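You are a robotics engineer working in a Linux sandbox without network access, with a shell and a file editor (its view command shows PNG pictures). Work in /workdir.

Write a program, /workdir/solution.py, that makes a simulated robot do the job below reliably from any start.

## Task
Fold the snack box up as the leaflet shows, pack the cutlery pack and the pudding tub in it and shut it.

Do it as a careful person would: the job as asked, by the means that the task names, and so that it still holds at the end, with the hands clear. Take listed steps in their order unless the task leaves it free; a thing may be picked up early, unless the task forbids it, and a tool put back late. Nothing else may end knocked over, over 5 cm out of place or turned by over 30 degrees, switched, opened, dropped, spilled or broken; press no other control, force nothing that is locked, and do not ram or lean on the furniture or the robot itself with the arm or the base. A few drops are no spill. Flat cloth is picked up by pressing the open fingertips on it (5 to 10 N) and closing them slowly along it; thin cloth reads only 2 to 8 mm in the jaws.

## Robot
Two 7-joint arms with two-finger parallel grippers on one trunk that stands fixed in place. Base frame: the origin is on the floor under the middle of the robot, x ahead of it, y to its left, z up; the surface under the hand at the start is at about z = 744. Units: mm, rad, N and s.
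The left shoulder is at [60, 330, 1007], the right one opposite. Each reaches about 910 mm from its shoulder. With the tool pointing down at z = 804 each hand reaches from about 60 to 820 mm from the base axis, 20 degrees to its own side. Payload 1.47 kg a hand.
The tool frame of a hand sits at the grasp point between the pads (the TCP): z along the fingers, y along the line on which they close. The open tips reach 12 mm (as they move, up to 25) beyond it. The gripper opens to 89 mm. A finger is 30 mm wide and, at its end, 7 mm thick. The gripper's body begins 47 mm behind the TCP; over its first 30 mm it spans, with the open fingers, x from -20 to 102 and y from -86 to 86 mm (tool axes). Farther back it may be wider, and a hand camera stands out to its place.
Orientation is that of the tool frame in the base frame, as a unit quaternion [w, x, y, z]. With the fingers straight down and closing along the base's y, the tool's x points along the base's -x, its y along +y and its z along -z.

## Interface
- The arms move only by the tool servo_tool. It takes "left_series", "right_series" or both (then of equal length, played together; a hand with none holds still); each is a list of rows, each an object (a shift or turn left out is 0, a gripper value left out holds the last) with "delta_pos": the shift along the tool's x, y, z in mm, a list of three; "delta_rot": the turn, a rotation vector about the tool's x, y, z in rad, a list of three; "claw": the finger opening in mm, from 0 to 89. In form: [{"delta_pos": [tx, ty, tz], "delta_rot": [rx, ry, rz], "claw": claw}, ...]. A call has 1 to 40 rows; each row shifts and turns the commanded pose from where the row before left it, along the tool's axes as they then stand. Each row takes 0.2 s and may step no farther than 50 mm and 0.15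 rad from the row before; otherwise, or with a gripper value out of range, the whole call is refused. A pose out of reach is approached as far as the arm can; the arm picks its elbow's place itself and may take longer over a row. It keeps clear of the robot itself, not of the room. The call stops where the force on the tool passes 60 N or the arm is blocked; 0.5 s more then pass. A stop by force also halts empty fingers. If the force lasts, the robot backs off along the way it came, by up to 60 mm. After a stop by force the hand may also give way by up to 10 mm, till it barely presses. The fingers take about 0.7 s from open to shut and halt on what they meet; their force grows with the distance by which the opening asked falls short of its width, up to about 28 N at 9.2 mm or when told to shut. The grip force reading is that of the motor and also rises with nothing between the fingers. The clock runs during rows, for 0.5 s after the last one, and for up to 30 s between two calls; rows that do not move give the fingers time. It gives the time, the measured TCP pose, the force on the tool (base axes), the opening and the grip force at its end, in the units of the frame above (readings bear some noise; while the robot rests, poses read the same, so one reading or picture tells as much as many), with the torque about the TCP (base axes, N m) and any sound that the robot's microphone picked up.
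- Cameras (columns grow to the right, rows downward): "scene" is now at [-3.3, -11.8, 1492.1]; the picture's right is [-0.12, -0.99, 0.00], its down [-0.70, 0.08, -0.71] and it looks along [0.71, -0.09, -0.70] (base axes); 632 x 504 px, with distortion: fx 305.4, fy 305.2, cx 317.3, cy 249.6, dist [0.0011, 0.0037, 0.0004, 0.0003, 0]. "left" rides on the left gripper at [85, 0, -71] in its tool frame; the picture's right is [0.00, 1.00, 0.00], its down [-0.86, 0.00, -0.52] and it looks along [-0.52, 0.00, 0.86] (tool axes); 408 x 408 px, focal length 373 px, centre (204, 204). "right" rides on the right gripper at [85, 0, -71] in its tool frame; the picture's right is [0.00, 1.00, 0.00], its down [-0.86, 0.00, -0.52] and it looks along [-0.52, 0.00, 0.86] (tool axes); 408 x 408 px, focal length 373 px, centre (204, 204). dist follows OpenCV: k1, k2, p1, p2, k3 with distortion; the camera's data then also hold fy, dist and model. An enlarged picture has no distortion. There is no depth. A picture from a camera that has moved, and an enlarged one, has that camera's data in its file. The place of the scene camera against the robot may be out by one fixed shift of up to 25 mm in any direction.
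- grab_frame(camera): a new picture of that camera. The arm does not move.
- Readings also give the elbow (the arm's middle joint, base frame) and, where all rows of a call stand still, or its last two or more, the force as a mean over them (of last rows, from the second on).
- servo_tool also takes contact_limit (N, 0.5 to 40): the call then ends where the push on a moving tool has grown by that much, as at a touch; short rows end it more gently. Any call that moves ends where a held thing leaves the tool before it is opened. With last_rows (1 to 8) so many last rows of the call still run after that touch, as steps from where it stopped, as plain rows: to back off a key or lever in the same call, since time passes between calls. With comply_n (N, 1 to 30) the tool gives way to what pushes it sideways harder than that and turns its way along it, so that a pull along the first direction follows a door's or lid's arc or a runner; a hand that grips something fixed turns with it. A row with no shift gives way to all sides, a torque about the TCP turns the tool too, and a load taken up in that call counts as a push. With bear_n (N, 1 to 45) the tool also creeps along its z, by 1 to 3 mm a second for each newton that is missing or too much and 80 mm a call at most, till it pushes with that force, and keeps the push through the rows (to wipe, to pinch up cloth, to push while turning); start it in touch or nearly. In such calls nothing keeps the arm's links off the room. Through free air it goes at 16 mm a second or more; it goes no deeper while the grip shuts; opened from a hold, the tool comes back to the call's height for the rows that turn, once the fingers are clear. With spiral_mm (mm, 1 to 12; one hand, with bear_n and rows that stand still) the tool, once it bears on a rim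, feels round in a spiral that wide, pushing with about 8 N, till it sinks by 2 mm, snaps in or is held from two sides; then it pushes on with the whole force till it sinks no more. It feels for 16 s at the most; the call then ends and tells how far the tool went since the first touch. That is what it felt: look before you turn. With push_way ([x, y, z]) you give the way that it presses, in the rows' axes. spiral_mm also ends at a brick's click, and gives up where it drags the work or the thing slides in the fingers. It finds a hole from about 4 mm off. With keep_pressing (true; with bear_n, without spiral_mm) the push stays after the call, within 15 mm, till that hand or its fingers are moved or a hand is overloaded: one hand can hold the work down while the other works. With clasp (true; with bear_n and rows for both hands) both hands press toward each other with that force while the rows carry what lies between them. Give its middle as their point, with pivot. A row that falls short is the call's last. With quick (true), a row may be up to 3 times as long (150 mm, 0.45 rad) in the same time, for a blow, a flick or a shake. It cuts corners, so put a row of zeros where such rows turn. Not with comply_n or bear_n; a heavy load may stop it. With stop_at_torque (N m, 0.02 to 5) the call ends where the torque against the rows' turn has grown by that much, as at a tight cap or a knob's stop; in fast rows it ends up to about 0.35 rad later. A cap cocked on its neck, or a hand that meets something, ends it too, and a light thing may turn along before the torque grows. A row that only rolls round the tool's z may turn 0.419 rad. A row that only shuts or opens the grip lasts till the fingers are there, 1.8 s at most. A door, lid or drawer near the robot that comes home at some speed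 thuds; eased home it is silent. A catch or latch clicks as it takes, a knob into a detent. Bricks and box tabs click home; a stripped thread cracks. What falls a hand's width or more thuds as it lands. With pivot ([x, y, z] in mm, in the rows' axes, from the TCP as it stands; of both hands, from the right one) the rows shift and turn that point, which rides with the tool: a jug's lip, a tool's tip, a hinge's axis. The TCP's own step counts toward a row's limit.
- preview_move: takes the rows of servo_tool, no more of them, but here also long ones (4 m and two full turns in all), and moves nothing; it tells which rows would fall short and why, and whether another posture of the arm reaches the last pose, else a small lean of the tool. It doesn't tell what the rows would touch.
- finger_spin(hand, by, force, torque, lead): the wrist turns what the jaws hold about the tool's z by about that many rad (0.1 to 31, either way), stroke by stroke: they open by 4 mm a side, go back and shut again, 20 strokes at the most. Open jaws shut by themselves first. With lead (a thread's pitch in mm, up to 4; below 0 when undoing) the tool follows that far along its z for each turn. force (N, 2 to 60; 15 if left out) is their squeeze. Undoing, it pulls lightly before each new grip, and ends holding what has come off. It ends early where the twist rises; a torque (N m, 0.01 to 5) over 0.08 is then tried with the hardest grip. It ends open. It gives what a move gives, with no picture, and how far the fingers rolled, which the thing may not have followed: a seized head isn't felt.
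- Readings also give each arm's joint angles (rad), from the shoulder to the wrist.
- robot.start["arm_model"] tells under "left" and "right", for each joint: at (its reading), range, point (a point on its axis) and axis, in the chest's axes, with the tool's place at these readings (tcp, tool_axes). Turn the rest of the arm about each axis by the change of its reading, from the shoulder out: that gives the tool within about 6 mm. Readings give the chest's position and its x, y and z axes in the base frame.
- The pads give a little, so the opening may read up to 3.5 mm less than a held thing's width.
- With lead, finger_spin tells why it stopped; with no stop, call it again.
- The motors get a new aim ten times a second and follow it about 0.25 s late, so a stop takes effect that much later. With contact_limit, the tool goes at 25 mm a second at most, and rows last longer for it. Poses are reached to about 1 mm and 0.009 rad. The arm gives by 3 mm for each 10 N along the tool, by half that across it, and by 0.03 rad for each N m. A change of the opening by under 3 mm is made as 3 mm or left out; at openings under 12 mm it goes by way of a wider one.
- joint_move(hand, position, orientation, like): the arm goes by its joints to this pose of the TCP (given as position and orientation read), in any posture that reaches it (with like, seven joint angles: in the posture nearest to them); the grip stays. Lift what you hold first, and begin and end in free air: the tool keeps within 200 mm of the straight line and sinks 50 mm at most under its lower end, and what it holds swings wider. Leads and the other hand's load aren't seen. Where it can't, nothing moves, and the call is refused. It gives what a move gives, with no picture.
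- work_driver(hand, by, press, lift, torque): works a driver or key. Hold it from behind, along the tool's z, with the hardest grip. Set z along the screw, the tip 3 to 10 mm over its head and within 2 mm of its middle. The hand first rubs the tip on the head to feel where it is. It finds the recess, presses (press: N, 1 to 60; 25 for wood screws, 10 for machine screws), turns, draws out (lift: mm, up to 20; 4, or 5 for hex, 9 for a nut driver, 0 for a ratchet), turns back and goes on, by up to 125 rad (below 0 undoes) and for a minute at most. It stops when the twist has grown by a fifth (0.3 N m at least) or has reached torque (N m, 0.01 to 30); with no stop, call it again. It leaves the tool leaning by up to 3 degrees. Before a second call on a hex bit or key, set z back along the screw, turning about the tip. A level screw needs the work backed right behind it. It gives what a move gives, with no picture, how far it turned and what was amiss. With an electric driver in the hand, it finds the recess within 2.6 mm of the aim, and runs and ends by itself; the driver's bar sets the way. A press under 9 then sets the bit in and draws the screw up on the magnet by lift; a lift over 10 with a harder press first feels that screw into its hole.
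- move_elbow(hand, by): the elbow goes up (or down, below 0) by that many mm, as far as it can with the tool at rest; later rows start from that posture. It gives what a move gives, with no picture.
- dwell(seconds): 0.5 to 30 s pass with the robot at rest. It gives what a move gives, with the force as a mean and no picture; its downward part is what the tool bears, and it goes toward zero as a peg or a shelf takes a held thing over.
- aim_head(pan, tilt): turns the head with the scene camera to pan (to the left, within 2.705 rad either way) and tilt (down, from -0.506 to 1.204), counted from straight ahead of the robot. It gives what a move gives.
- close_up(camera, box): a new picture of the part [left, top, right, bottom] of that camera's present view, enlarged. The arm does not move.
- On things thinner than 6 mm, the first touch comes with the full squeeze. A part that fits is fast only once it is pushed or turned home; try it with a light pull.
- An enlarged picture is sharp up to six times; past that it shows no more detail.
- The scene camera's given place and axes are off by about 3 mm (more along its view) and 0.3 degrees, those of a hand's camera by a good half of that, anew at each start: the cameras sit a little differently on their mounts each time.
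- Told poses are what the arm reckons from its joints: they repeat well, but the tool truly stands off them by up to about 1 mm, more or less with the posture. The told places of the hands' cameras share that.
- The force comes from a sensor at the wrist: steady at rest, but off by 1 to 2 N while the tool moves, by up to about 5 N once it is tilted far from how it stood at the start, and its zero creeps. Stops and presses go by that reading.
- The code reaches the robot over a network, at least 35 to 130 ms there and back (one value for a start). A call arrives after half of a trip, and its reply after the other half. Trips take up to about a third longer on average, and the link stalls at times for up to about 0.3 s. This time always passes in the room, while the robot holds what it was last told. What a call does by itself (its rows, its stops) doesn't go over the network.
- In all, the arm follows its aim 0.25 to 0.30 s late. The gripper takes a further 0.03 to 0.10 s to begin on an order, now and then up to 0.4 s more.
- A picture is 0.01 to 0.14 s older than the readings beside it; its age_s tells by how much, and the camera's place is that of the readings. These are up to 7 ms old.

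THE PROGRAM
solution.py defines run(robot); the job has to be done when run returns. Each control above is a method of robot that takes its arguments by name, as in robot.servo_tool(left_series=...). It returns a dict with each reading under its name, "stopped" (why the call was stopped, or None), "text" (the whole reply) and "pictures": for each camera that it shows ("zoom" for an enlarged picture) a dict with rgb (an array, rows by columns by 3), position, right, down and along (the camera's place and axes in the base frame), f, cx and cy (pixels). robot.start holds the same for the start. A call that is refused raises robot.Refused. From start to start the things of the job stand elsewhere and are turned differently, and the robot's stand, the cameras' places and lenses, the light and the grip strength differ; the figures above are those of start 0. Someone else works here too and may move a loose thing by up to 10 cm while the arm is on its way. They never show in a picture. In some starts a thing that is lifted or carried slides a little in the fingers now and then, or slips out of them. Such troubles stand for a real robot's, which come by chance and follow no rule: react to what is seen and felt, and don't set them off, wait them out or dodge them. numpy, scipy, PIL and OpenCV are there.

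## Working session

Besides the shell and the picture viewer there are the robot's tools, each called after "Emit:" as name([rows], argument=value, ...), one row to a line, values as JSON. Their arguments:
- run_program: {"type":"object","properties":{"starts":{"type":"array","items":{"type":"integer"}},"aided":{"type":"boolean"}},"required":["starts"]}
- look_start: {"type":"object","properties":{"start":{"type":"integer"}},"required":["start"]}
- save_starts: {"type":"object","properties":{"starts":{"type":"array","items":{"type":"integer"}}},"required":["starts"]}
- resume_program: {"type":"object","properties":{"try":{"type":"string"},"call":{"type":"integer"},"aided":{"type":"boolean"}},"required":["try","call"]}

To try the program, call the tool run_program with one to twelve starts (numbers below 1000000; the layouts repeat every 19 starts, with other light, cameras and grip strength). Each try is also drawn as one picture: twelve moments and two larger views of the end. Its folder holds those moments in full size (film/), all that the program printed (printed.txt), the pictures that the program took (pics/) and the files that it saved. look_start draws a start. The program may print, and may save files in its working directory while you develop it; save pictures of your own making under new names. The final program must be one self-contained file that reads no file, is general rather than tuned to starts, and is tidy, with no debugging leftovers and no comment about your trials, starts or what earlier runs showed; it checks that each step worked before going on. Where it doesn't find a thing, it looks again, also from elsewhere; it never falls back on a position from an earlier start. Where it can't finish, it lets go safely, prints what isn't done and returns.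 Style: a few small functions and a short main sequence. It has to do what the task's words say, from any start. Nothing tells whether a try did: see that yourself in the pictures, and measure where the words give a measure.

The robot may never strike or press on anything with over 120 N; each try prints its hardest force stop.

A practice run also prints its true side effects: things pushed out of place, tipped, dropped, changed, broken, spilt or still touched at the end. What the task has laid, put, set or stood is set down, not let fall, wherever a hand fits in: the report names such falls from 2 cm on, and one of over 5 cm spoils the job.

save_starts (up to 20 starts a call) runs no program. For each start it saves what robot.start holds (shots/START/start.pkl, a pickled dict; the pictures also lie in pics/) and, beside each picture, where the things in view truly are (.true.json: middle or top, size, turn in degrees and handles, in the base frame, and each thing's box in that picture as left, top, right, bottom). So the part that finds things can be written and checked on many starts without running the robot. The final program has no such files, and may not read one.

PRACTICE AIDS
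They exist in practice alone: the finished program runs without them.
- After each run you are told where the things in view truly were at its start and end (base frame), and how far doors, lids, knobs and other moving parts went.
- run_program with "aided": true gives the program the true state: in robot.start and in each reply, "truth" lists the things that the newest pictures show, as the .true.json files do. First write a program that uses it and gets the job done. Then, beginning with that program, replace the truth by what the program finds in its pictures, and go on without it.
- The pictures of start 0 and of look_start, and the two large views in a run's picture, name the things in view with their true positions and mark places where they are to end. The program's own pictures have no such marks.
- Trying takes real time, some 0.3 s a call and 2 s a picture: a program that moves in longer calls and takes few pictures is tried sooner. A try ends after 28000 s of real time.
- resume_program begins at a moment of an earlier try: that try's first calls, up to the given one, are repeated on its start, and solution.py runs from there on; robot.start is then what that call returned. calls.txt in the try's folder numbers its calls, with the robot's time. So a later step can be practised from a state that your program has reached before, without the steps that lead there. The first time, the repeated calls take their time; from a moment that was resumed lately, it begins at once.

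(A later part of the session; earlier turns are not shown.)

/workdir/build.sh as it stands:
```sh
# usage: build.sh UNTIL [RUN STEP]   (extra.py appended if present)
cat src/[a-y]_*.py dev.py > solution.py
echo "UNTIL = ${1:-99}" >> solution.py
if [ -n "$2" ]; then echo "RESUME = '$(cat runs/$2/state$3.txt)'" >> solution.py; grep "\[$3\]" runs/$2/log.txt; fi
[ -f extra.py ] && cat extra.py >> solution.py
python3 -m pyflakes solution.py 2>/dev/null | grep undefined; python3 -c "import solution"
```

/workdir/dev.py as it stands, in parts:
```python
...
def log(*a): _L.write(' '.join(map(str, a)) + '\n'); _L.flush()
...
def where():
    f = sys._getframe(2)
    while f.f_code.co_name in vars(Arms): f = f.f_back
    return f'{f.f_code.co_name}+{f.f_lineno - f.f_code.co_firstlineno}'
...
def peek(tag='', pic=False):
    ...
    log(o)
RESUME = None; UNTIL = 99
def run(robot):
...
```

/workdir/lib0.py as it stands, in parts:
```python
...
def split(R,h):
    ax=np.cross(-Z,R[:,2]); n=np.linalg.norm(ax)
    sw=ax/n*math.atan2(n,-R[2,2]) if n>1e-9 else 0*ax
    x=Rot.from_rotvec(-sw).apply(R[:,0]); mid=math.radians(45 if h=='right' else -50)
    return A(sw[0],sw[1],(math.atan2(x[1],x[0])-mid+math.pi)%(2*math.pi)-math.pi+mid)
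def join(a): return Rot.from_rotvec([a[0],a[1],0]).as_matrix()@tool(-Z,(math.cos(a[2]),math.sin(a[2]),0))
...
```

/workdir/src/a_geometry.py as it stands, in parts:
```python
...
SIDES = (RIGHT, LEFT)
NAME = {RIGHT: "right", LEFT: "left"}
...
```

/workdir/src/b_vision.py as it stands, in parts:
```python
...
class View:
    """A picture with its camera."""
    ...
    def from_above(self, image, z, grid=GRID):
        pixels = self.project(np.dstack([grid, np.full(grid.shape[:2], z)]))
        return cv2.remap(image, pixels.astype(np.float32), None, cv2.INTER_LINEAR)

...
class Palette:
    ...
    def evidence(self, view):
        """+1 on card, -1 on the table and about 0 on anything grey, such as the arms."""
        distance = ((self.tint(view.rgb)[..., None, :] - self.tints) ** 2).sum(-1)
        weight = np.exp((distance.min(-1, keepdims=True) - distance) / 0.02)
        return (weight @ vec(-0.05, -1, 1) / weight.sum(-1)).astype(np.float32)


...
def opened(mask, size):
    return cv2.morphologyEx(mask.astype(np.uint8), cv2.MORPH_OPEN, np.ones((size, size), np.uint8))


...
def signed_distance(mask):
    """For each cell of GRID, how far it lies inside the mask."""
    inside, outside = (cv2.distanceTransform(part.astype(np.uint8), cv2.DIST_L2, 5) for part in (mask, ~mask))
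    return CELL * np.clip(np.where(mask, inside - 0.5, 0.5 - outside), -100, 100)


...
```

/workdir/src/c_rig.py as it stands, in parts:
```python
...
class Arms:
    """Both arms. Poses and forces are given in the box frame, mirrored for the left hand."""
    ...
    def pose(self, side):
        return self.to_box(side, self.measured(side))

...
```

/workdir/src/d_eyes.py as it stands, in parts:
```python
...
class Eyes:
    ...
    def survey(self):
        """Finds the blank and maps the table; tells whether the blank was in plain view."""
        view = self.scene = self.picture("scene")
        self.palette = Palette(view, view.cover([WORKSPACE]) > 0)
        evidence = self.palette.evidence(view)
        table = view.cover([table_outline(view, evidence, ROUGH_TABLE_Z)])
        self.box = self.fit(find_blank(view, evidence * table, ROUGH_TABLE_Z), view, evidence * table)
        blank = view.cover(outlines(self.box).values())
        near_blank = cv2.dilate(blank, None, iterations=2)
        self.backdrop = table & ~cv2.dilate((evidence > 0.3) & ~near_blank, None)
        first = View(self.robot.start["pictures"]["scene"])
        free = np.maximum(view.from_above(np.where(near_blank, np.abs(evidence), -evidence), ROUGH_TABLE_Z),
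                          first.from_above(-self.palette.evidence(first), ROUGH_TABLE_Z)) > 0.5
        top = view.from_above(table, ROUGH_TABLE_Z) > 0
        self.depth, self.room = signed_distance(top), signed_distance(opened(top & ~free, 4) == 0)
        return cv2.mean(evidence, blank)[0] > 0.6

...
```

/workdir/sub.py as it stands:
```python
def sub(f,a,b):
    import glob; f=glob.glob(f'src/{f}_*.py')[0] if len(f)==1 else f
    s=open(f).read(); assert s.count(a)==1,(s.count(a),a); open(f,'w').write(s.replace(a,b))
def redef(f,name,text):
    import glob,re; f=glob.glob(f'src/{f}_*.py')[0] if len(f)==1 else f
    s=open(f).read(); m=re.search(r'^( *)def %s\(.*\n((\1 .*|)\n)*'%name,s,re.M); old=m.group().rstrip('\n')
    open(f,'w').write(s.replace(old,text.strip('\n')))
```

View /workdir/m.png

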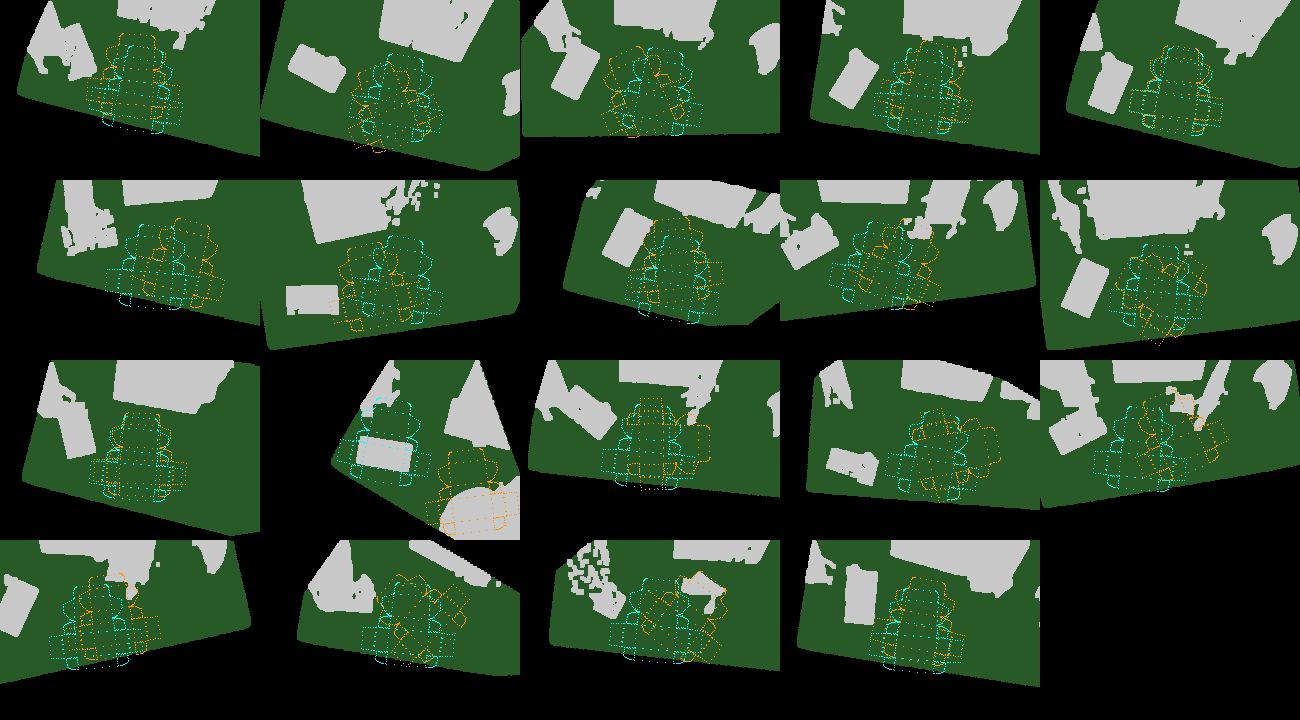

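```bash
cd /workdir && python3 - <<'EOF'
from sub import *
sub('d','''        first = View(self.robot.start["pictures"]["scene"])
        free = np.maximum(view.from_above(np.where(near_blank, np.abs(evidence), -evidence), ROUGH_TABLE_Z),
                          first.from_above(-self.palette.evidence(first), ROUGH_TABLE_Z)) > 0.5
        top = view.from_above(table, ROUGH_TABLE_Z) > 0
        self.depth, self.room = signed_distance(top), signed_distance(opened(top & ~free, 4) == 0)
''','''        top, taken = (view.from_above(mask, ROUGH_TABLE_Z) > 0 for mask in (table, table & (evidence > -0.5) & ~blank))
        self.depth, self.room = signed_distance(top), signed_distance(opened(taken, 5) == 0)
''')
EOF
sh build.sh
```

```text
(no output)
```

Emit:
run_program(starts=[48,49,50], aided=true)

```text
start 48: the program ran to its end; ended at 262 s after 161 calls; force stops 0; side effects: none; picture: runs/054_start48/film.png
truly, at the start (base frame, mm): snack box middle [490.0, -201.0, 739.0], turned -92.0 degrees; cutlery pack middle [656.0, 57.0, 755.0], turned 11.0 degrees; snack box inside top [494.0, -201.0, 740.0], turned -92.0 degrees; pudding tub middle [751.0, 156.0, 764.0], turned -77.0 degrees; snack box front wall middle [401.0, -197.0, 739.0], turned to 0.0 degrees (shut 90.0, open 0.0); snack box right front ear middle [397.0, -321.0, 739.0], turned to -0.0 degrees (shut 90.0, open 0.0); snack box left front ear middle [407.0, -73.0, 739.0], turned to -0.0 degrees (shut 90.0, open 0.0); snack box right outer wall middle [484.0, -333.0, 739.0], turned to -0.0 degrees (shut 90.0, open 0.0); snack box left outer wall middle [496.0, -69.0, 739.0], turned to -0.0 degrees (shut 90.0, open 0.0); snack box back wall middle [579.0, -205.0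, 739.0], turned to -0.0 degrees (shut 90.0, open 0.0); snack box right wall top middle [483.0, -366.0, 739.0], turned to -0.0 degrees (shut 90.0, open 0.0); snack box left wall top middle [497.0, -36.0, 739.0], turned to 0.0 degrees (shut 90.0, open 0.0); snack box right back ear middle [572.0, -329.0, 739.0], turned to 0.0 degrees (shut 90.0, open 0.0); snack box right inner wall middle [481.0, -399.0, 739.0], turned to 0.0 degrees (shut 90.0, open 0.0); snack box left back ear middle [583.0, -80.0, 739.0], turned to 0.0 degrees (shut 90.0, open 0.0); snack box left inner wall middle [498.0, -3.0, 739.0], turned to 0.0 degrees (shut 90.0, open 0.0)
truly, at the end (base frame, mm): snack box middle [468.0, -180.0, 739.0], turned -100.0 degrees; cutlery pack middle [658.0, 57.0, 755.0], turned 11.0 degrees; snack box inside top [472.0, -181.0, 740.0], turned -100.0 degrees; pudding tub middle [752.0, 156.0, 764.0], turned -77.0 degrees; snack box right inner wall middle [434.0, -375.0, 739.0], turned to -0.0 degrees (shut 90.0, open 0.0); snack box left inner wall middle [503.0, 15.0, 739.0], turned to -0.0 degrees (shut 90.0, open 0.0); snack box right wall top middle [440.0, -343.0, 739.0], turned to -0.0 degrees (shut 90.0, open 0.0); snack box left wall top middle [497.0, -17.0, 739.0], turned to -0.1 degrees (shut 90.0, open 0.0); snack box right outer wall middle [446.0, -310.0, 739.0], turned to 0.0 degrees (shut 90.0, open 0.0); snack box left outer wall middle [491.0, -50.0, 739.0], turned to 0.1 degrees (shut 90.0, open 0.0); snack box left front ear middle [403.0, -42.0, 740.0], turned to 1.0 degrees (shut 90.0, open 0.0); snack box right front ear middle [360.0, -287.0, 739.0], turned to -0.0 degrees (shut 90.0, open 0.0); white kitchen board middle [682.0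, 104.0, 742.0], turned -76.0 degrees; snack box right back ear middle [534.0, -317.0, 739.0], turned to 0.1 degrees (shut 90.0, open 0.0); snack box left back ear middle [576.0, -72.0, 739.0], turned to 0.0 degrees (shut 90.0, open 0.0); snack box right lid wing middle [625.0, -325.0, 739.0], turned to 0.0 degrees (shut 90.0, open 0.0)
truly, parts that move: snack box front wall turns from 90 (shut) to 0 (open) degrees: 0 at the start, 0 to 0.4 on the way, 0 at the end; snack box right front ear turns from 90 (shut) to 0 (open) degrees: -0 at the start, -0 to 0.1 on the way, -0 at the end; snack box left front ear turns from 90 (shut) to 0 (open) degrees: -0 at the start, -0 to 1 on the way, 1 at the end; snack box right outer wall turns from 90 (shut) to 0 (open) degrees: -0 at the start, -0 to -0 on the way, 0 at the end; snack box left outer wall turns from 90 (shut) to 0 (open) degrees: -0 at the start, -0 to 0.1 on the way, 0.1 at the end; snack box back wall turns from 90 (shut) to 0 (open) degrees: -0 at the start, -0 to -0 on the way, 0 at the end; snack box right wall top turns from 90 (shut) to 0 (open) degrees: -0 at the start, -0 to -0 on the way, -0 at the end; snack box left wall top turns from 90 (shut) to 0 (open) degrees: 0 at the start, -0.1 to 0 on the way, -0.1 at the end
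Trying to raise the front wall: the front wall does not stand.
Trying to raise the front wall: the front wall does not stand.
Trying to raise the front wall: the front wall does not stand.

start 49: the program ran to its end; ended at 124 s after 64 calls; force stops 0; side effects: none; picture: runs/054_start49/film.png
truly, at the start (base frame, mm): snack box middle [315.0, -558.0, 750.0], turned -83.0 degrees; cutlery pack middle [599.0, -169.0, 765.0], turned 78.0 degrees; snack box inside top [319.0, -557.0, 751.0], turned -83.0 degrees; pudding tub middle [544.0, -43.0, 775.0], turned -10.0 degrees; snack box right front ear middle [243.0, -692.0, 750.0], turned to -0.0 degrees (shut 90.0, open 0.0); white kitchen board middle [565.0, -128.0, 753.0], turned -10.0 degrees; snack box front wall middle [226.0, -569.0, 750.0], turned to 0.0 degrees (shut 90.0, open 0.0); snack box right outer wall middle [332.0, -689.0, 750.0], turned to -0.0 degrees (shut 90.0, open 0.0); snack box right wall top middle [336.0, -722.0, 750.0], turned to -0.0 degrees (shut 90.0, open 0.0); snack box right inner wall middle [340.0, -754.0, 750.0], turned to 0.0 degrees (shut 90.0, open 0.0)
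truly, at the end (base frame, mm): snack box middle [384.0, -401.0, 750.0], turned -95.0 degrees; cutlery pack middle [599.0, -169.0, 765.0], turned 78.0 degrees; snack box inside top [388.0, -401.0, 751.0], turned -95.0 degrees; pudding tub middle [544.0, -43.0, 775.0], turned -10.0 degrees; snack box right inner wall middle [367.0, -598.0, 750.0], turned to 0.0 degrees (shut 90.0, open 0.0); snack box right wall top middle [370.0, -566.0, 750.0], turned to 0.0 degrees (shut 90.0, open 0.0); snack box right outer wall middle [373.0, -533.0, 750.0], turned to 0.0 degrees (shut 90.0, open 0.0); snack box right front ear middle [286.0, -518.0, 750.0], turned to 0.1 degrees (shut 90.0, open 0.0); snack box right back ear middle [461.0, -532.0, 750.0], turned to 0.0 degrees (shut 90.0, open 0.0); snack box left inner wall middle [401.0, -204.0, 750.0], turned to -0.0 degrees (shut 90.0, open 0.0); snack box left wall top middle [398.0, -236.0, 750.0], turned to 0.0 degrees (shut 90.0, open 0.0); snack box left outer wall middle [395.0, -269.0, 750.0], turned to 0.0 degrees (shut 90.0, open 0.0); snack box left front ear middle [307.0, -270.0, 750.0], turned to 0.0 degrees (shut 90.0, open 0.0); white kitchen board middle [565.0, -128.0, 753.0], turned -10.0 degrees; snack box right lid wing middle [553.0, -532.0, 750.0], turned to 0.0 degrees (shut 90.0, open 0.0); snack box front wall middle [295.0, -393.0, 750.0], turned to 0.1 degrees (shut 90.0, open 0.0)
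truly, parts that move: snack box right front ear turns from 90 (shut) to 0 (open) degrees: -0 at the start, -0 to 0.1 on the way, 0.1 at the end; snack box front wall turns from 90 (shut) to 0 (open) degrees: 0 at the start, 0 to 0.1 on the way, 0.1 at the end; snack box right outer wall turns from 90 (shut) to 0 (open) degrees: -0 at the start, -0 to -0 on the way, 0 at the end; snack box right wall top turns from 90 (shut) to 0 (open) degrees: -0 at the start, -0 to 0.1 on the way, 0 at the end; snack box right inner wall turns from 90 (shut) to 0 (open) degrees: 0 at the start, 0 to 0 on the way, 0 at the end; snack box left outer wall turns from 90 (shut) to 0 (open) degrees: -0 at the start, -0 to -0 on the way, 0 at the end; snack box left wall top turns from 90 (shut) to 0 (open) degrees: 0 at the start, 0 to 0 on the way, 0 at the end; snack box back wall turns from 90 (shut) to 0 (open) degrees: -0 at the start, -0 to -0 on the way, -0 at the end
Trying to raise the front wall: the left hand fell short.
Trying to raise the front wall: stopped in row 1 (left hand): the arm was blocked (forearm on something outside); the commanded pose is now the measured one.

start 50: the program ran to its end; ended at 240 s after 114 calls; force stops 0; side effects: none; picture: runs/054_start50/film.png
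truly, at the start (base frame, mm): snack box middle [617.0, -158.0, 746.0], turned -179.0 degrees; cutlery pack middle [749.0, 197.0, 762.0], turned -130.0 degrees; snack box inside top [617.0, -162.0, 747.0], turned -179.0 degrees; pudding tub middle [736.0, 60.0, 771.0], turned 142.0 degrees; snack box right back ear middle [493.0, -248.0, 746.0], turned to 0.0 degrees (shut 90.0, open 0.0); snack box right wall top middle [451.0, -160.0, 746.0], turned to -0.0 degrees (shut 90.0, open 0.0); snack box right inner wall middle [419.0, -161.0, 746.0], turned to -0.0 degrees (shut 90.0, open 0.0); snack box right outer wall middle [485.0, -160.0, 746.0], turned to -0.0 degrees (shut 90.0, open 0.0); snack box right lid wing middle [503.0, -339.0, 746.0], turned to 0.0 degrees (shut 90.0, open 0.0); snack box back wall middle [618.0, -248.0, 746.0], turned to -0.0 degrees (shut 90.0, open 0.0); snack box right front ear middle [491.0, -72.0, 746.0], turned to -0.0 degrees (shut 90.0, open 0.0); snack box lid middle [619.0, -336.0, 746.0], turned to 0.0 degrees (shut 90.0, open 0.0); snack box front wall middle [616.0, -69.0, 746.0], turned to 0.0 degrees (shut 90.0, open 0.0); snack box tuck flap middle [620.0, -421.0, 746.0], turned to -0.0 degrees (shut 90.0, open 0.0); white kitchen board middle [759.0, 144.0, 749.0], turned 142.0 degrees; snack box left back ear middle [742.0, -245.0, 746.0], turned to 0.0 degrees (shut 90.0, open 0.0)
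truly, at the end (base frame, mm): snack box middle [631.0, -243.0, 746.0], turned 85.0 degrees; cutlery pack middle [749.0, 197.0, 762.0], turned -130.0 degrees; snack box inside top [627.0, -243.0, 747.0], turned 85.0 degrees; pudding tub middle [736.0, 60.0, 771.0], turned 142.0 degrees; snack box left lid wing middle [442.0, -343.0, 746.0], turned to 0.1 degrees (shut 90.0, open 0.0); snack box left back ear middle [533.0, -360.0, 746.0], turned to 0.1 degrees (shut 90.0, open 0.0); snack box tuck flap middle [369.0, -220.0, 746.0], turned to 0.0 degrees (shut 90.0, open 0.0); snack box lid middle [454.0, -228.0, 746.0], turned to 0.0 degrees (shut 90.0, open 0.0); snack box left inner wall middle [614.0, -441.0, 746.0], turned to -0.0 degrees (shut 90.0, open 0.0); snack box left wall top middle [617.0, -408.0, 746.0], turned to 0.1 degrees (shut 90.0, open 0.0); snack box right lid wing middle [462.0, -112.0, 746.0], turned to 0.1 degrees (shut 90.0, open 0.0); snack box left outer wall middle [620.0, -375.0, 746.0], turned to -0.0 degrees (shut 90.0, open 0.0); snack box back wall middle [542.0, -236.0, 746.0], turned to -0.0 degrees (shut 90.0, open 0.0); snack box right back ear middle [554.0, -112.0, 746.0], turned to 0.1 degrees (shut 90.0, open 0.0); snack box right inner wall middle [648.0, -46.0, 746.0], turned to -0.0 degrees (shut 90.0, open 0.0); snack box right wall top middle [645.0, -79.0, 746.0], turned to 0.0 degrees (shut 90.0, open 0.0)
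truly, parts that move: snack box right back ear turns from 90 (shut) to 0 (open) degrees: 0 at the start, 0 to 0.1 on the way, 0.1 at the end; snack box right wall top turns from 90 (shut) to 0 (open) degrees: -0 at the start, -0 to -0 on the way, 0 at the end; snack box right inner wall turns from 90 (shut) to 0 (open) degrees: -0 at the start, -0 to -0 on the way, -0 at the end; snack box right outer wall turns from 90 (shut) to 0 (open) degrees: -0 at the start, -0 to -0 on the way, 0 at the end; snack box right lid wing turns from 90 (shut) to 0 (open) degrees: 0 at the start, 0 to 0.1 on the way, 0.1 at the end; snack box back wall turns from 90 (shut) to 0 (open) degrees: -0 at the start, -0 to -0 on the way, -0 at the end; snack box right front ear turns from 90 (shut) to 0 (open) degrees: -0 at the start, -0 to -0 on the way, 0 at the end; snack box lid turns from 90 (shut) to 0 (open) degrees: 0 at the start, 0 to 0 on the way, 0 at the end
Trying to lay the blank out: the left hand fell short.
Trying to lay the blank out: the left hand fell short.
Trying to lay the blank out: the left hand fell short.
```

```bash
cd /workdir; cat > lg.sh <<'EOF'
N=${1:-$(ls runs | tail -1 | cut -d_ -f1)}; for d in runs/${N}_*; do echo "== $d"; cut -c1-${W:-170} $d/log.txt; done
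EOF
sh lg.sh
```

```text
== runs/054_start48
#0 t=0 [0] find the blank
#4 t=8 [1] find the table's height
#7 t=22 [2] lay the blank out
  box 510 -201 -92.4 err 18.8 0.0 -0.4 z0.3
  drag to [ 470. -180.  -95.] 3
  box 472 -181 -94.3 err 18.0 -1.3 0.3 z0.3
#25 t=46 [3] measure the blank
  box 472 -180 -94.5 err 18.5 -0.0 0.1 z0.3
  box 455 -179 -94.5 err 1.1 0.3 0.1 z0.3
  bias {'x': 17.9, 'y': -0.9, 'yaw': -0.0, 'z': 0.0}
#35 t=63 [4] raise the front wall
  box 463 -180 -96.1 err 4.4 0.1 0.1 z0.3 front=-14
!! Trying to raise the front wall: the front wall does not stand.
  box 463 -180 -96.1 err 4.4 0.1 0.1 z0.3 front=-14
  box 468 -182 -98.4 err 3.4 -2.2 0.2 z0.3 front=-10
!! Trying to raise the front wall: the front wall does not stand.
  box 469 -180 -98.4 err 3.6 -0.5 0.2 z0.3 front=-10
  box 472 -181 -99.6 err 3.8 -1.1 0.4 z0.3 front=-10
!! Trying to raise the front wall: the front wall does not stand.
GAVE UP
== runs/054_start49
#0 t=0 [0] find the blank
#4 t=8 [1] find the table's height
#7 t=19 [2] lay the blank out
  box 324 -569 -83.2 err 8.9 -10.5 -0.4 z-0.2
  drag to [ 380. -400. -100.] 8
  box 382 -407 -96.8 err 9.7 -11.5 -0.2 z-0.2
#27 t=51 [3] measure the blank
  box 382 -405 -96.8 err 10.2 -9.5 -0.2 z-0.2
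  box 373 -395 -96.6 err 1.0 0.0 -0.0 z-0.2
  bias {'x': 9.1, 'y': -9.8, 'yaw': -0.2, 'z': 0.0}
#37 t=72 [4] raise the front wall
!! Trying to raise the front wall: the left hand fell short.
  box 378 -399 -95.8 err 1.0 0.2 0.2 z-0.2
  stop#58 pry_front_edge+2 stopped in row 1 (left hand): the arm was blocked (forearm o
!! Trying to raise the front wall: stopped in row 1 (left hand): the arm was blocked (forearm on something outside); the commanded pose is now the measured one.
  stop#64 attempt+10 stopped (left hand): the arm was blocked (forearm on somethi
^^^^^^^^^^^^^^^^^^^^^^^^^^^^^^^^^^^^^^^^^^^^^^^^^^^^^^^^^^^^^^^^^^^^
  File "solution.py", line 413, in park
    self.take_posture(side, PARK)
    ~~~~~~~~~~~~~~~~~^^^^^^^^^^^^
  File "solution.py", line 422, in take_posture
    require(not stopped, stopped)
    ~~~~~~~^^^^^^^^^^^^^^^^^^^^^^
  File "solution.py", line 29, in require
    raise Setback(complaint)
<run_path>.Setback: stopped (left hand): the arm was blocked (forearm on something outside); the commanded pose is now the measured one

== runs/054_start50
#0 t=0 [0] find the blank
#4 t=9 [1] find the table's height
#7 t=23 [2] lay the blank out
  box 624 -166 -179.2 err 7.5 -8.5 -0.2 z0.3
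  drag to [ 520. -200.  -95.] 16
  box 596 -174 -221.2 err 79.5 17.5 -110.2 z0.3
  drag to [ 520. -200.  -95.] 23
  box 640 -194 -257.2 err 88.5 62.5 124.8 z0.3
  drag to [ 520. -200.  -95.] 29
  box 642 -254 84.9 err 7.8 -8.5 -0.1 z0.3
  drag to [ 520. -200.  -95.] 31
!! Trying to lay the blank out: the left hand fell short.
  box 641 -252 85.3 err 8.7 -9.1 -0.2 z0.3
  box 641 -250 85.3 err 8.7 -7.4 -0.2 z0.3
  drag to [ 520. -200.  -95.] 32
!! Trying to lay the blank out: the left hand fell short.
  box 639 -249 85.3 err 7.5 -9.6 0.1 z0.3
  box 640 -248 85.3 err 8.3 -9.1 0.1 z0.3
  drag to [ 520. -200.  -95.] 32
!! Trying to lay the blank out: the left hand fell short.
GAVE UP
```

```bash
cd /workdir && sed -n 36,80p runs/054_start48/calls.txt | cut -c1-150 | head -8; sed -n 37,66p runs/054_start49/calls.txt | cut -c1-110
```

```text
36 67.4 s servo_tool
37 68.5 s servo_tool
38 69.5 s servo_tool
39 70.4 s servo_tool
40 71.2 s servo_tool
41 74.1 s servo_tool
42 75.3 s servo_tool
43 76.0 s servo_tool
37 71.6 s close_up
38 75.7 s servo_tool
39 76.8 s servo_tool
40 77.8 s servo_tool
41 78.8 s servo_tool
42 79.6 s servo_tool
43 82.6 s servo_tool
44 84.4 s servo_tool
45 86.6 s servo_tool
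46 87.6 s servo_tool
47 89.6 s servo_tool
48 93.7 s servo_tool
49 94.5 s joint_move
50 97.8 s servo_tool
51 100.2 s joint_move
52 100.2 s close_up
53 104.3 s servo_tool
54 105.5 s servo_tool
55 106.5 s servo_tool
56 107.5 s servo_tool
57 108.2 s servo_tool
58 110.6 s servo_tool
59 111.6 s servo_tool
60 113.7 s servo_tool
61 114.7 s servo_tool
62 116.7 s servo_tool
63 121.7 s servo_tool
64 123.7 s joint_move
```

View /workdir/runs/054_start49/film.png

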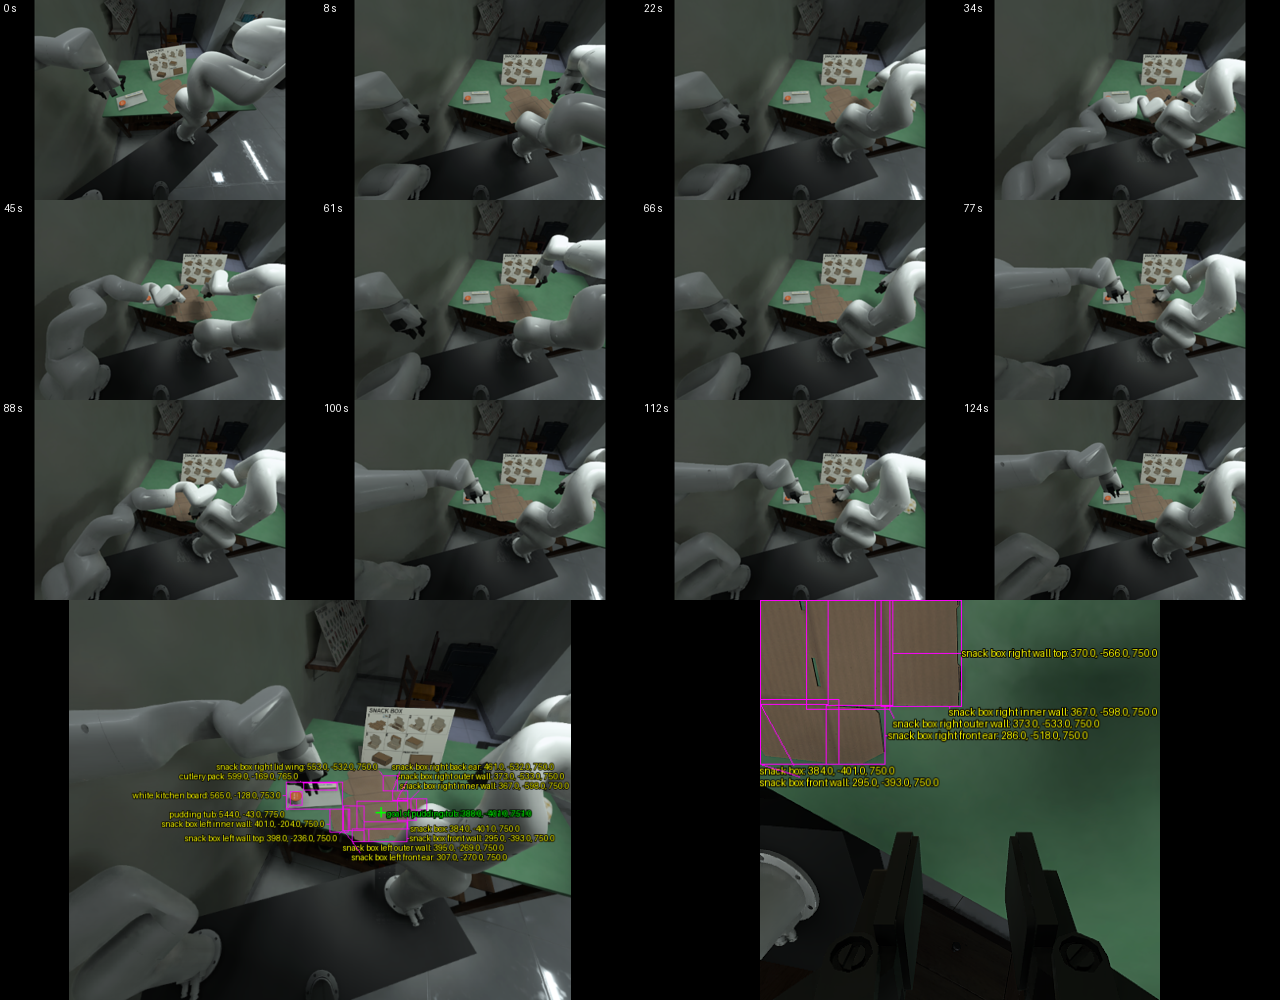

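```bash
cd /workdir && python3 - <<'EOF'
from sub import *
sub('dev.py','RESUME = None;','''_call = Arms.call; VERBOSE = (); PICS = ()
def call(s, tool, **k):
    r = _call(s, tool, **k); w = where()
    if tool == 'joint_move' and 'J' in VERBOSE: log('  J', k['hand'], np.round(k['like'], 1), np.round(s.readings[k['hand'] + '_joint angles'], 1), s.readings[k['hand'] + '_elbow'])
    if w.split('+')[0] in VERBOSE or w in VERBOSE:
        o = '#%d +%s' % (s.robot.n, w.split('+')[1])
        for h in SIDES:
            if NAME[h] + '_series' in k:
                p = s.pose(h); o += ' %s@%s' % (NAME[h][0], ','.join('%.1f' % x for x in p.p + p.R[:, 2] * (math.sqrt(55 ** 2 - (p.claw / 2 - 9) ** 2) - 29.8)))
        peek(o, w in PICS)
    return r
Arms.call = call
RESUME = None;''')
EOF
cat > extra.py <<'EOF'
VERBOSE=('pry_front_edge','fold_front_wall','J')
def attempt(a,e,n,s,*d): s(a,e,*d); return True
EOF
sh build.sh 4 054_start48 4
```

```text
#35 t=63 [4] raise the front wall
```

Emit:
resume_program(try="054_start48", call=35, aided=true)

```text
start 48: the program ran to its end; ended at 120 s after 34 calls; force stops 0; side effects: none; picture: runs/055_start48/film.png
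truly, at the start (base frame, mm): snack box middle [490.0, -201.0, 739.0], turned -92.0 degrees; cutlery pack middle [656.0, 57.0, 755.0], turned 11.0 degrees; snack box inside top [494.0, -201.0, 740.0], turned -92.0 degrees; pudding tub middle [751.0, 156.0, 764.0], turned -77.0 degrees; snack box front wall middle [401.0, -197.0, 739.0], turned to 0.0 degrees (shut 90.0, open 0.0); snack box right front ear middle [397.0, -321.0, 739.0], turned to -0.0 degrees (shut 90.0, open 0.0); snack box left front ear middle [407.0, -73.0, 739.0], turned to -0.0 degrees (shut 90.0, open 0.0); snack box right outer wall middle [484.0, -333.0, 739.0], turned to -0.0 degrees (shut 90.0, open 0.0); snack box left outer wall middle [496.0, -69.0, 739.0], turned to -0.0 degrees (shut 90.0, open 0.0); snack box back wall middle [579.0, -205.0, 739.0], turned to -0.0 degrees (shut 90.0, open 0.0); snack box right wall top middle [483.0, -366.0, 739.0], turned to -0.0 degrees (shut 90.0, open 0.0); snack box left wall top middle [497.0, -36.0, 739.0], turned to 0.0 degrees (shut 90.0, open 0.0); snack box right back ear middle [572.0, -329.0, 739.0], turned to 0.0 degrees (shut 90.0, open 0.0); snack box right inner wall middle [481.0, -399.0, 739.0], turned to 0.0 degrees (shut 90.0, open 0.0); snack box left back ear middle [583.0, -80.0, 739.0], turned to 0.0 degrees (shut 90.0, open 0.0); snack box left inner wall middle [498.0, -3.0, 739.0], turned to 0.0 degrees (shut 90.0, open 0.0)
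truly, at the end (base frame, mm): snack box middle [459.0, -179.0, 739.0], turned -96.0 degrees; cutlery pack middle [656.0, 57.0, 755.0], turned 11.0 degrees; snack box inside top [463.0, -180.0, 740.0], turned -96.0 degrees; pudding tub middle [751.0, 156.0, 764.0], turned -77.0 degrees; snack box right inner wall middle [437.0, -376.0, 739.0], turned to -0.0 degrees (shut 90.0, open 0.0); snack box left inner wall middle [481.0, 18.0, 739.0], turned to -0.0 degrees (shut 90.0, open 0.0); snack box right wall top middle [440.0, -344.0, 739.0], turned to 0.0 degrees (shut 90.0, open 0.0); snack box left wall top middle [477.0, -15.0, 739.0], turned to 0.0 degrees (shut 90.0, open 0.0); snack box right outer wall middle [444.0, -311.0, 739.0], turned to 0.0 degrees (shut 90.0, open 0.0); snack box left outer wall middle [473.0, -48.0, 739.0], turned to 0.0 degrees (shut 90.0, open 0.0); snack box left front ear middle [385.0, -46.0, 739.0], turned to 0.0 degrees (shut 90.0, open 0.0); snack box right front ear middle [358.0, -293.0, 739.0], turned to -0.0 degrees (shut 90.0, open 0.0); snack box right back ear middle [532.0, -313.0, 739.0], turned to 0.0 degrees (shut 90.0, open 0.0); snack box left back ear middle [560.0, -65.0, 739.0], turned to 0.0 degrees (shut 90.0, open 0.0); white kitchen board middle [681.0, 104.0, 742.0], turned -77.0 degrees; snack box right lid wing middle [624.0, -314.0, 739.0], turned to 0.0 degrees (shut 90.0, open 0.0)
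truly, parts that move: snack box front wall turns from 90 (shut) to 0 (open) degrees: 0 at the start, 0 to 0.2 on the way, 0.2 at the end; snack box right front ear turns from 90 (shut) to 0 (open) degrees: -0 at the start, -0 to -0 on the way, -0 at the end; snack box left front ear turns from 90 (shut) to 0 (open) degrees: -0 at the start, -0 to -0 on the way, 0 at the end; snack box right outer wall turns from 90 (shut) to 0 (open) degrees: -0 at the start, -0 to -0 on the way, 0 at the end; snack box left outer wall turns from 90 (shut) to 0 (open) degrees: -0 at the start, -0 to -0 on the way, 0 at the end; snack box back wall turns from 90 (shut) to 0 (open) degrees: -0 at the start, -0 to -0 on the way, -0 at the end; snack box right wall top turns from 90 (shut) to 0 (open) degrees: -0 at the start, -0 to -0 on the way, 0 at the end; snack box left wall top turns from 90 (shut) to 0 (open) degrees: 0 at the start, 0 to 0 on the way, 0 at the end
```

```bash
cd /workdir && sh lg.sh | head -60
```

```text
== runs/055_start48
#35 t=0 [4] raise the front wall
   #36 +1 r@31.7,46.4,25.0 r F0.7,1.0,1.1 l F-0.2,0.2,0.1
   #37 +1 r@33.0,46.3,13.6 r F0.6,1.0,0.9 l F0.0,0.1,0.1
   #38 +1 r@32.9,46.2,9.9 r F0.4,0.8,2.7 l F-0.1,0.2,0.0
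   #39 +1 r@33.0,47.0,9.7 r F0.9,-0.8,10.4 l F0.0,0.2,0.0
   #40 +1 r@33.0,46.9,9.5 r F0.7,-1.0,15.6 l F-0.1,0.2,0.2
   #41 +2 l@21.2,-141.8,11.1 r F1.0,-1.6,16.8 l F-0.0,-0.3,0.0
   #42 +6 l@21.7,-140.7,2.7 r F1.0,-1.2,16.6 l F0.1,-0.3,-0.3
   #43 +6 l@21.5,-140.7,3.0 r F1.1,-1.3,16.7 l F0.2,-0.5,-0.3
   #44 +6 l@21.7,-140.9,2.2 r F0.9,-1.3,16.7 l F0.2,-0.3,-0.1
   #45 +6 l@21.8,-141.1,1.1 r F0.9,-1.5,16.6 l F0.2,-0.1,0.1
   #46 +6 l@21.8,-141.1,1.1 r F1.1,-1.5,16.7 l F0.3,-0.1,0.2
   #47 +6 l@21.8,-140.5,0.1 r F0.8,-1.3,16.6 l F0.1,-0.1,-0.1
   #48 +6 l@21.9,-140.9,-0.5 r F0.8,-1.5,16.6 l F0.2,-0.3,-0.2
   #49 +6 l@21.9,-141.0,-0.6 r F0.9,-1.3,16.8 l F-0.0,-0.2,-0.1
   #50 +6 l@21.6,-140.9,-0.9 r F0.8,-1.2,16.7 l F0.2,-0.2,1.1
   #51 +6 l@21.7,-141.0,-1.0 r F1.0,-1.6,16.5 l F0.4,-0.2,2.2
   #52 +8 l@21.1,-140.4,-0.9 r F0.9,-1.2,16.5 l F1.1,-2.2,3.2
   #53 +8 l@21.3,-137.9,-1.0 r F1.1,-1.0,16.5 l F-0.1,-2.1,2.5
   #54 +8 l@21.3,-136.1,-0.9 r F0.9,-1.1,16.3 l F0.5,-2.3,2.5
   #55 +8 l@21.5,-135.9,-0.9 r F0.9,-0.7,16.1 l F0.1,-4.1,2.9
   #56 +8 l@21.4,-135.4,-1.0 r F0.9,-0.0,15.9 l F0.7,-4.8,3.8
   #57 +8 l@21.3,-135.1,-1.0 r F1.0,0.6,15.3 l F2.3,-7.1,6.6
   #58 +8 l@21.4,-133.8,-1.0 r F1.0,2.2,14.6 l F2.0,-7.1,5.3
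   #59 +15 l@21.1,-126.3,6.3 r F1.5,2.8,13.9 l F-0.0,-0.4,0.3
   #60 +3 l@21.4,-94.6,34.3 r F1.8,2.7,14.3 l F-0.7,-0.9,-0.1
   #61 +4 l@21.3,-32.9,17.2 r F1.8,2.7,14.6 l F-0.3,-0.6,-0.1
   #62 +5 r F1.6,2.7,14.6 l F-0.4,-0.8,-0.2
   #63 +6 l@21.4,-89.4,33.8 r F1.3,2.8,14.2 l F-0.4,-0.7,0.2
   #64 +7 l@289.3,-37.1,200.2 r F1.8,2.6,14.6 l F0.1,-0.3,0.1
  J left [0.4 0.2 0.  2.1 0.  0.9 0.3] [ 0.4 -0.2  0.   2.3  0.3  1.   0.2] [60.0, 329.0, 1305.0]
   #65 +7 r F1.7,2.2,14.5 l F-0.1,-0.3,0.2
   #66 +8 r@34.0,49.6,22.0 r F0.3,0.9,0.8 l F-0.0,-0.4,-0.1
   #67 +8 r@289.8,-39.9,201.2 r F0.1,0.0,0.7 l F0.5,-0.5,0.2
  J right [-0.5  0.2  0.   2.1  0.   0.9 -0.5] [-0.5 -0.3 -0.   2.3  0.2  1.2 -0.6] [36.0, -316.2, 1303.1]
   #68 +8 r F-0.1,0.1,0.5 l F0.5,-0.4,0.1
  box 463 -180 -96.0 err 4.1 -0.8 0.3 z0.3 front=-14
        ~~~~~~~^^^^^^^^^^^^^^^^^^^
  File "solution.py", line 1130, in attempt
    def attempt(a,e,n,s,*d): s(a,e,*d); return True
                             ~^^^^^^^^
  File "solution.py", line 707, in fold_front_wall
    require(eyes.look("front")["front"] > 60, "the front wall does not stand")
    ~~~~~~~^^^^^^^^^^^^^^^^^^^^^^^^^^^^^^^^^^^^^^^^^^^^^^^^^^^^^^^^^^^^^^^^^^^
  File "solution.py", line 29, in require
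    raise Setback(complaint)
<run_path>.Setback: the front wall does not stand
```

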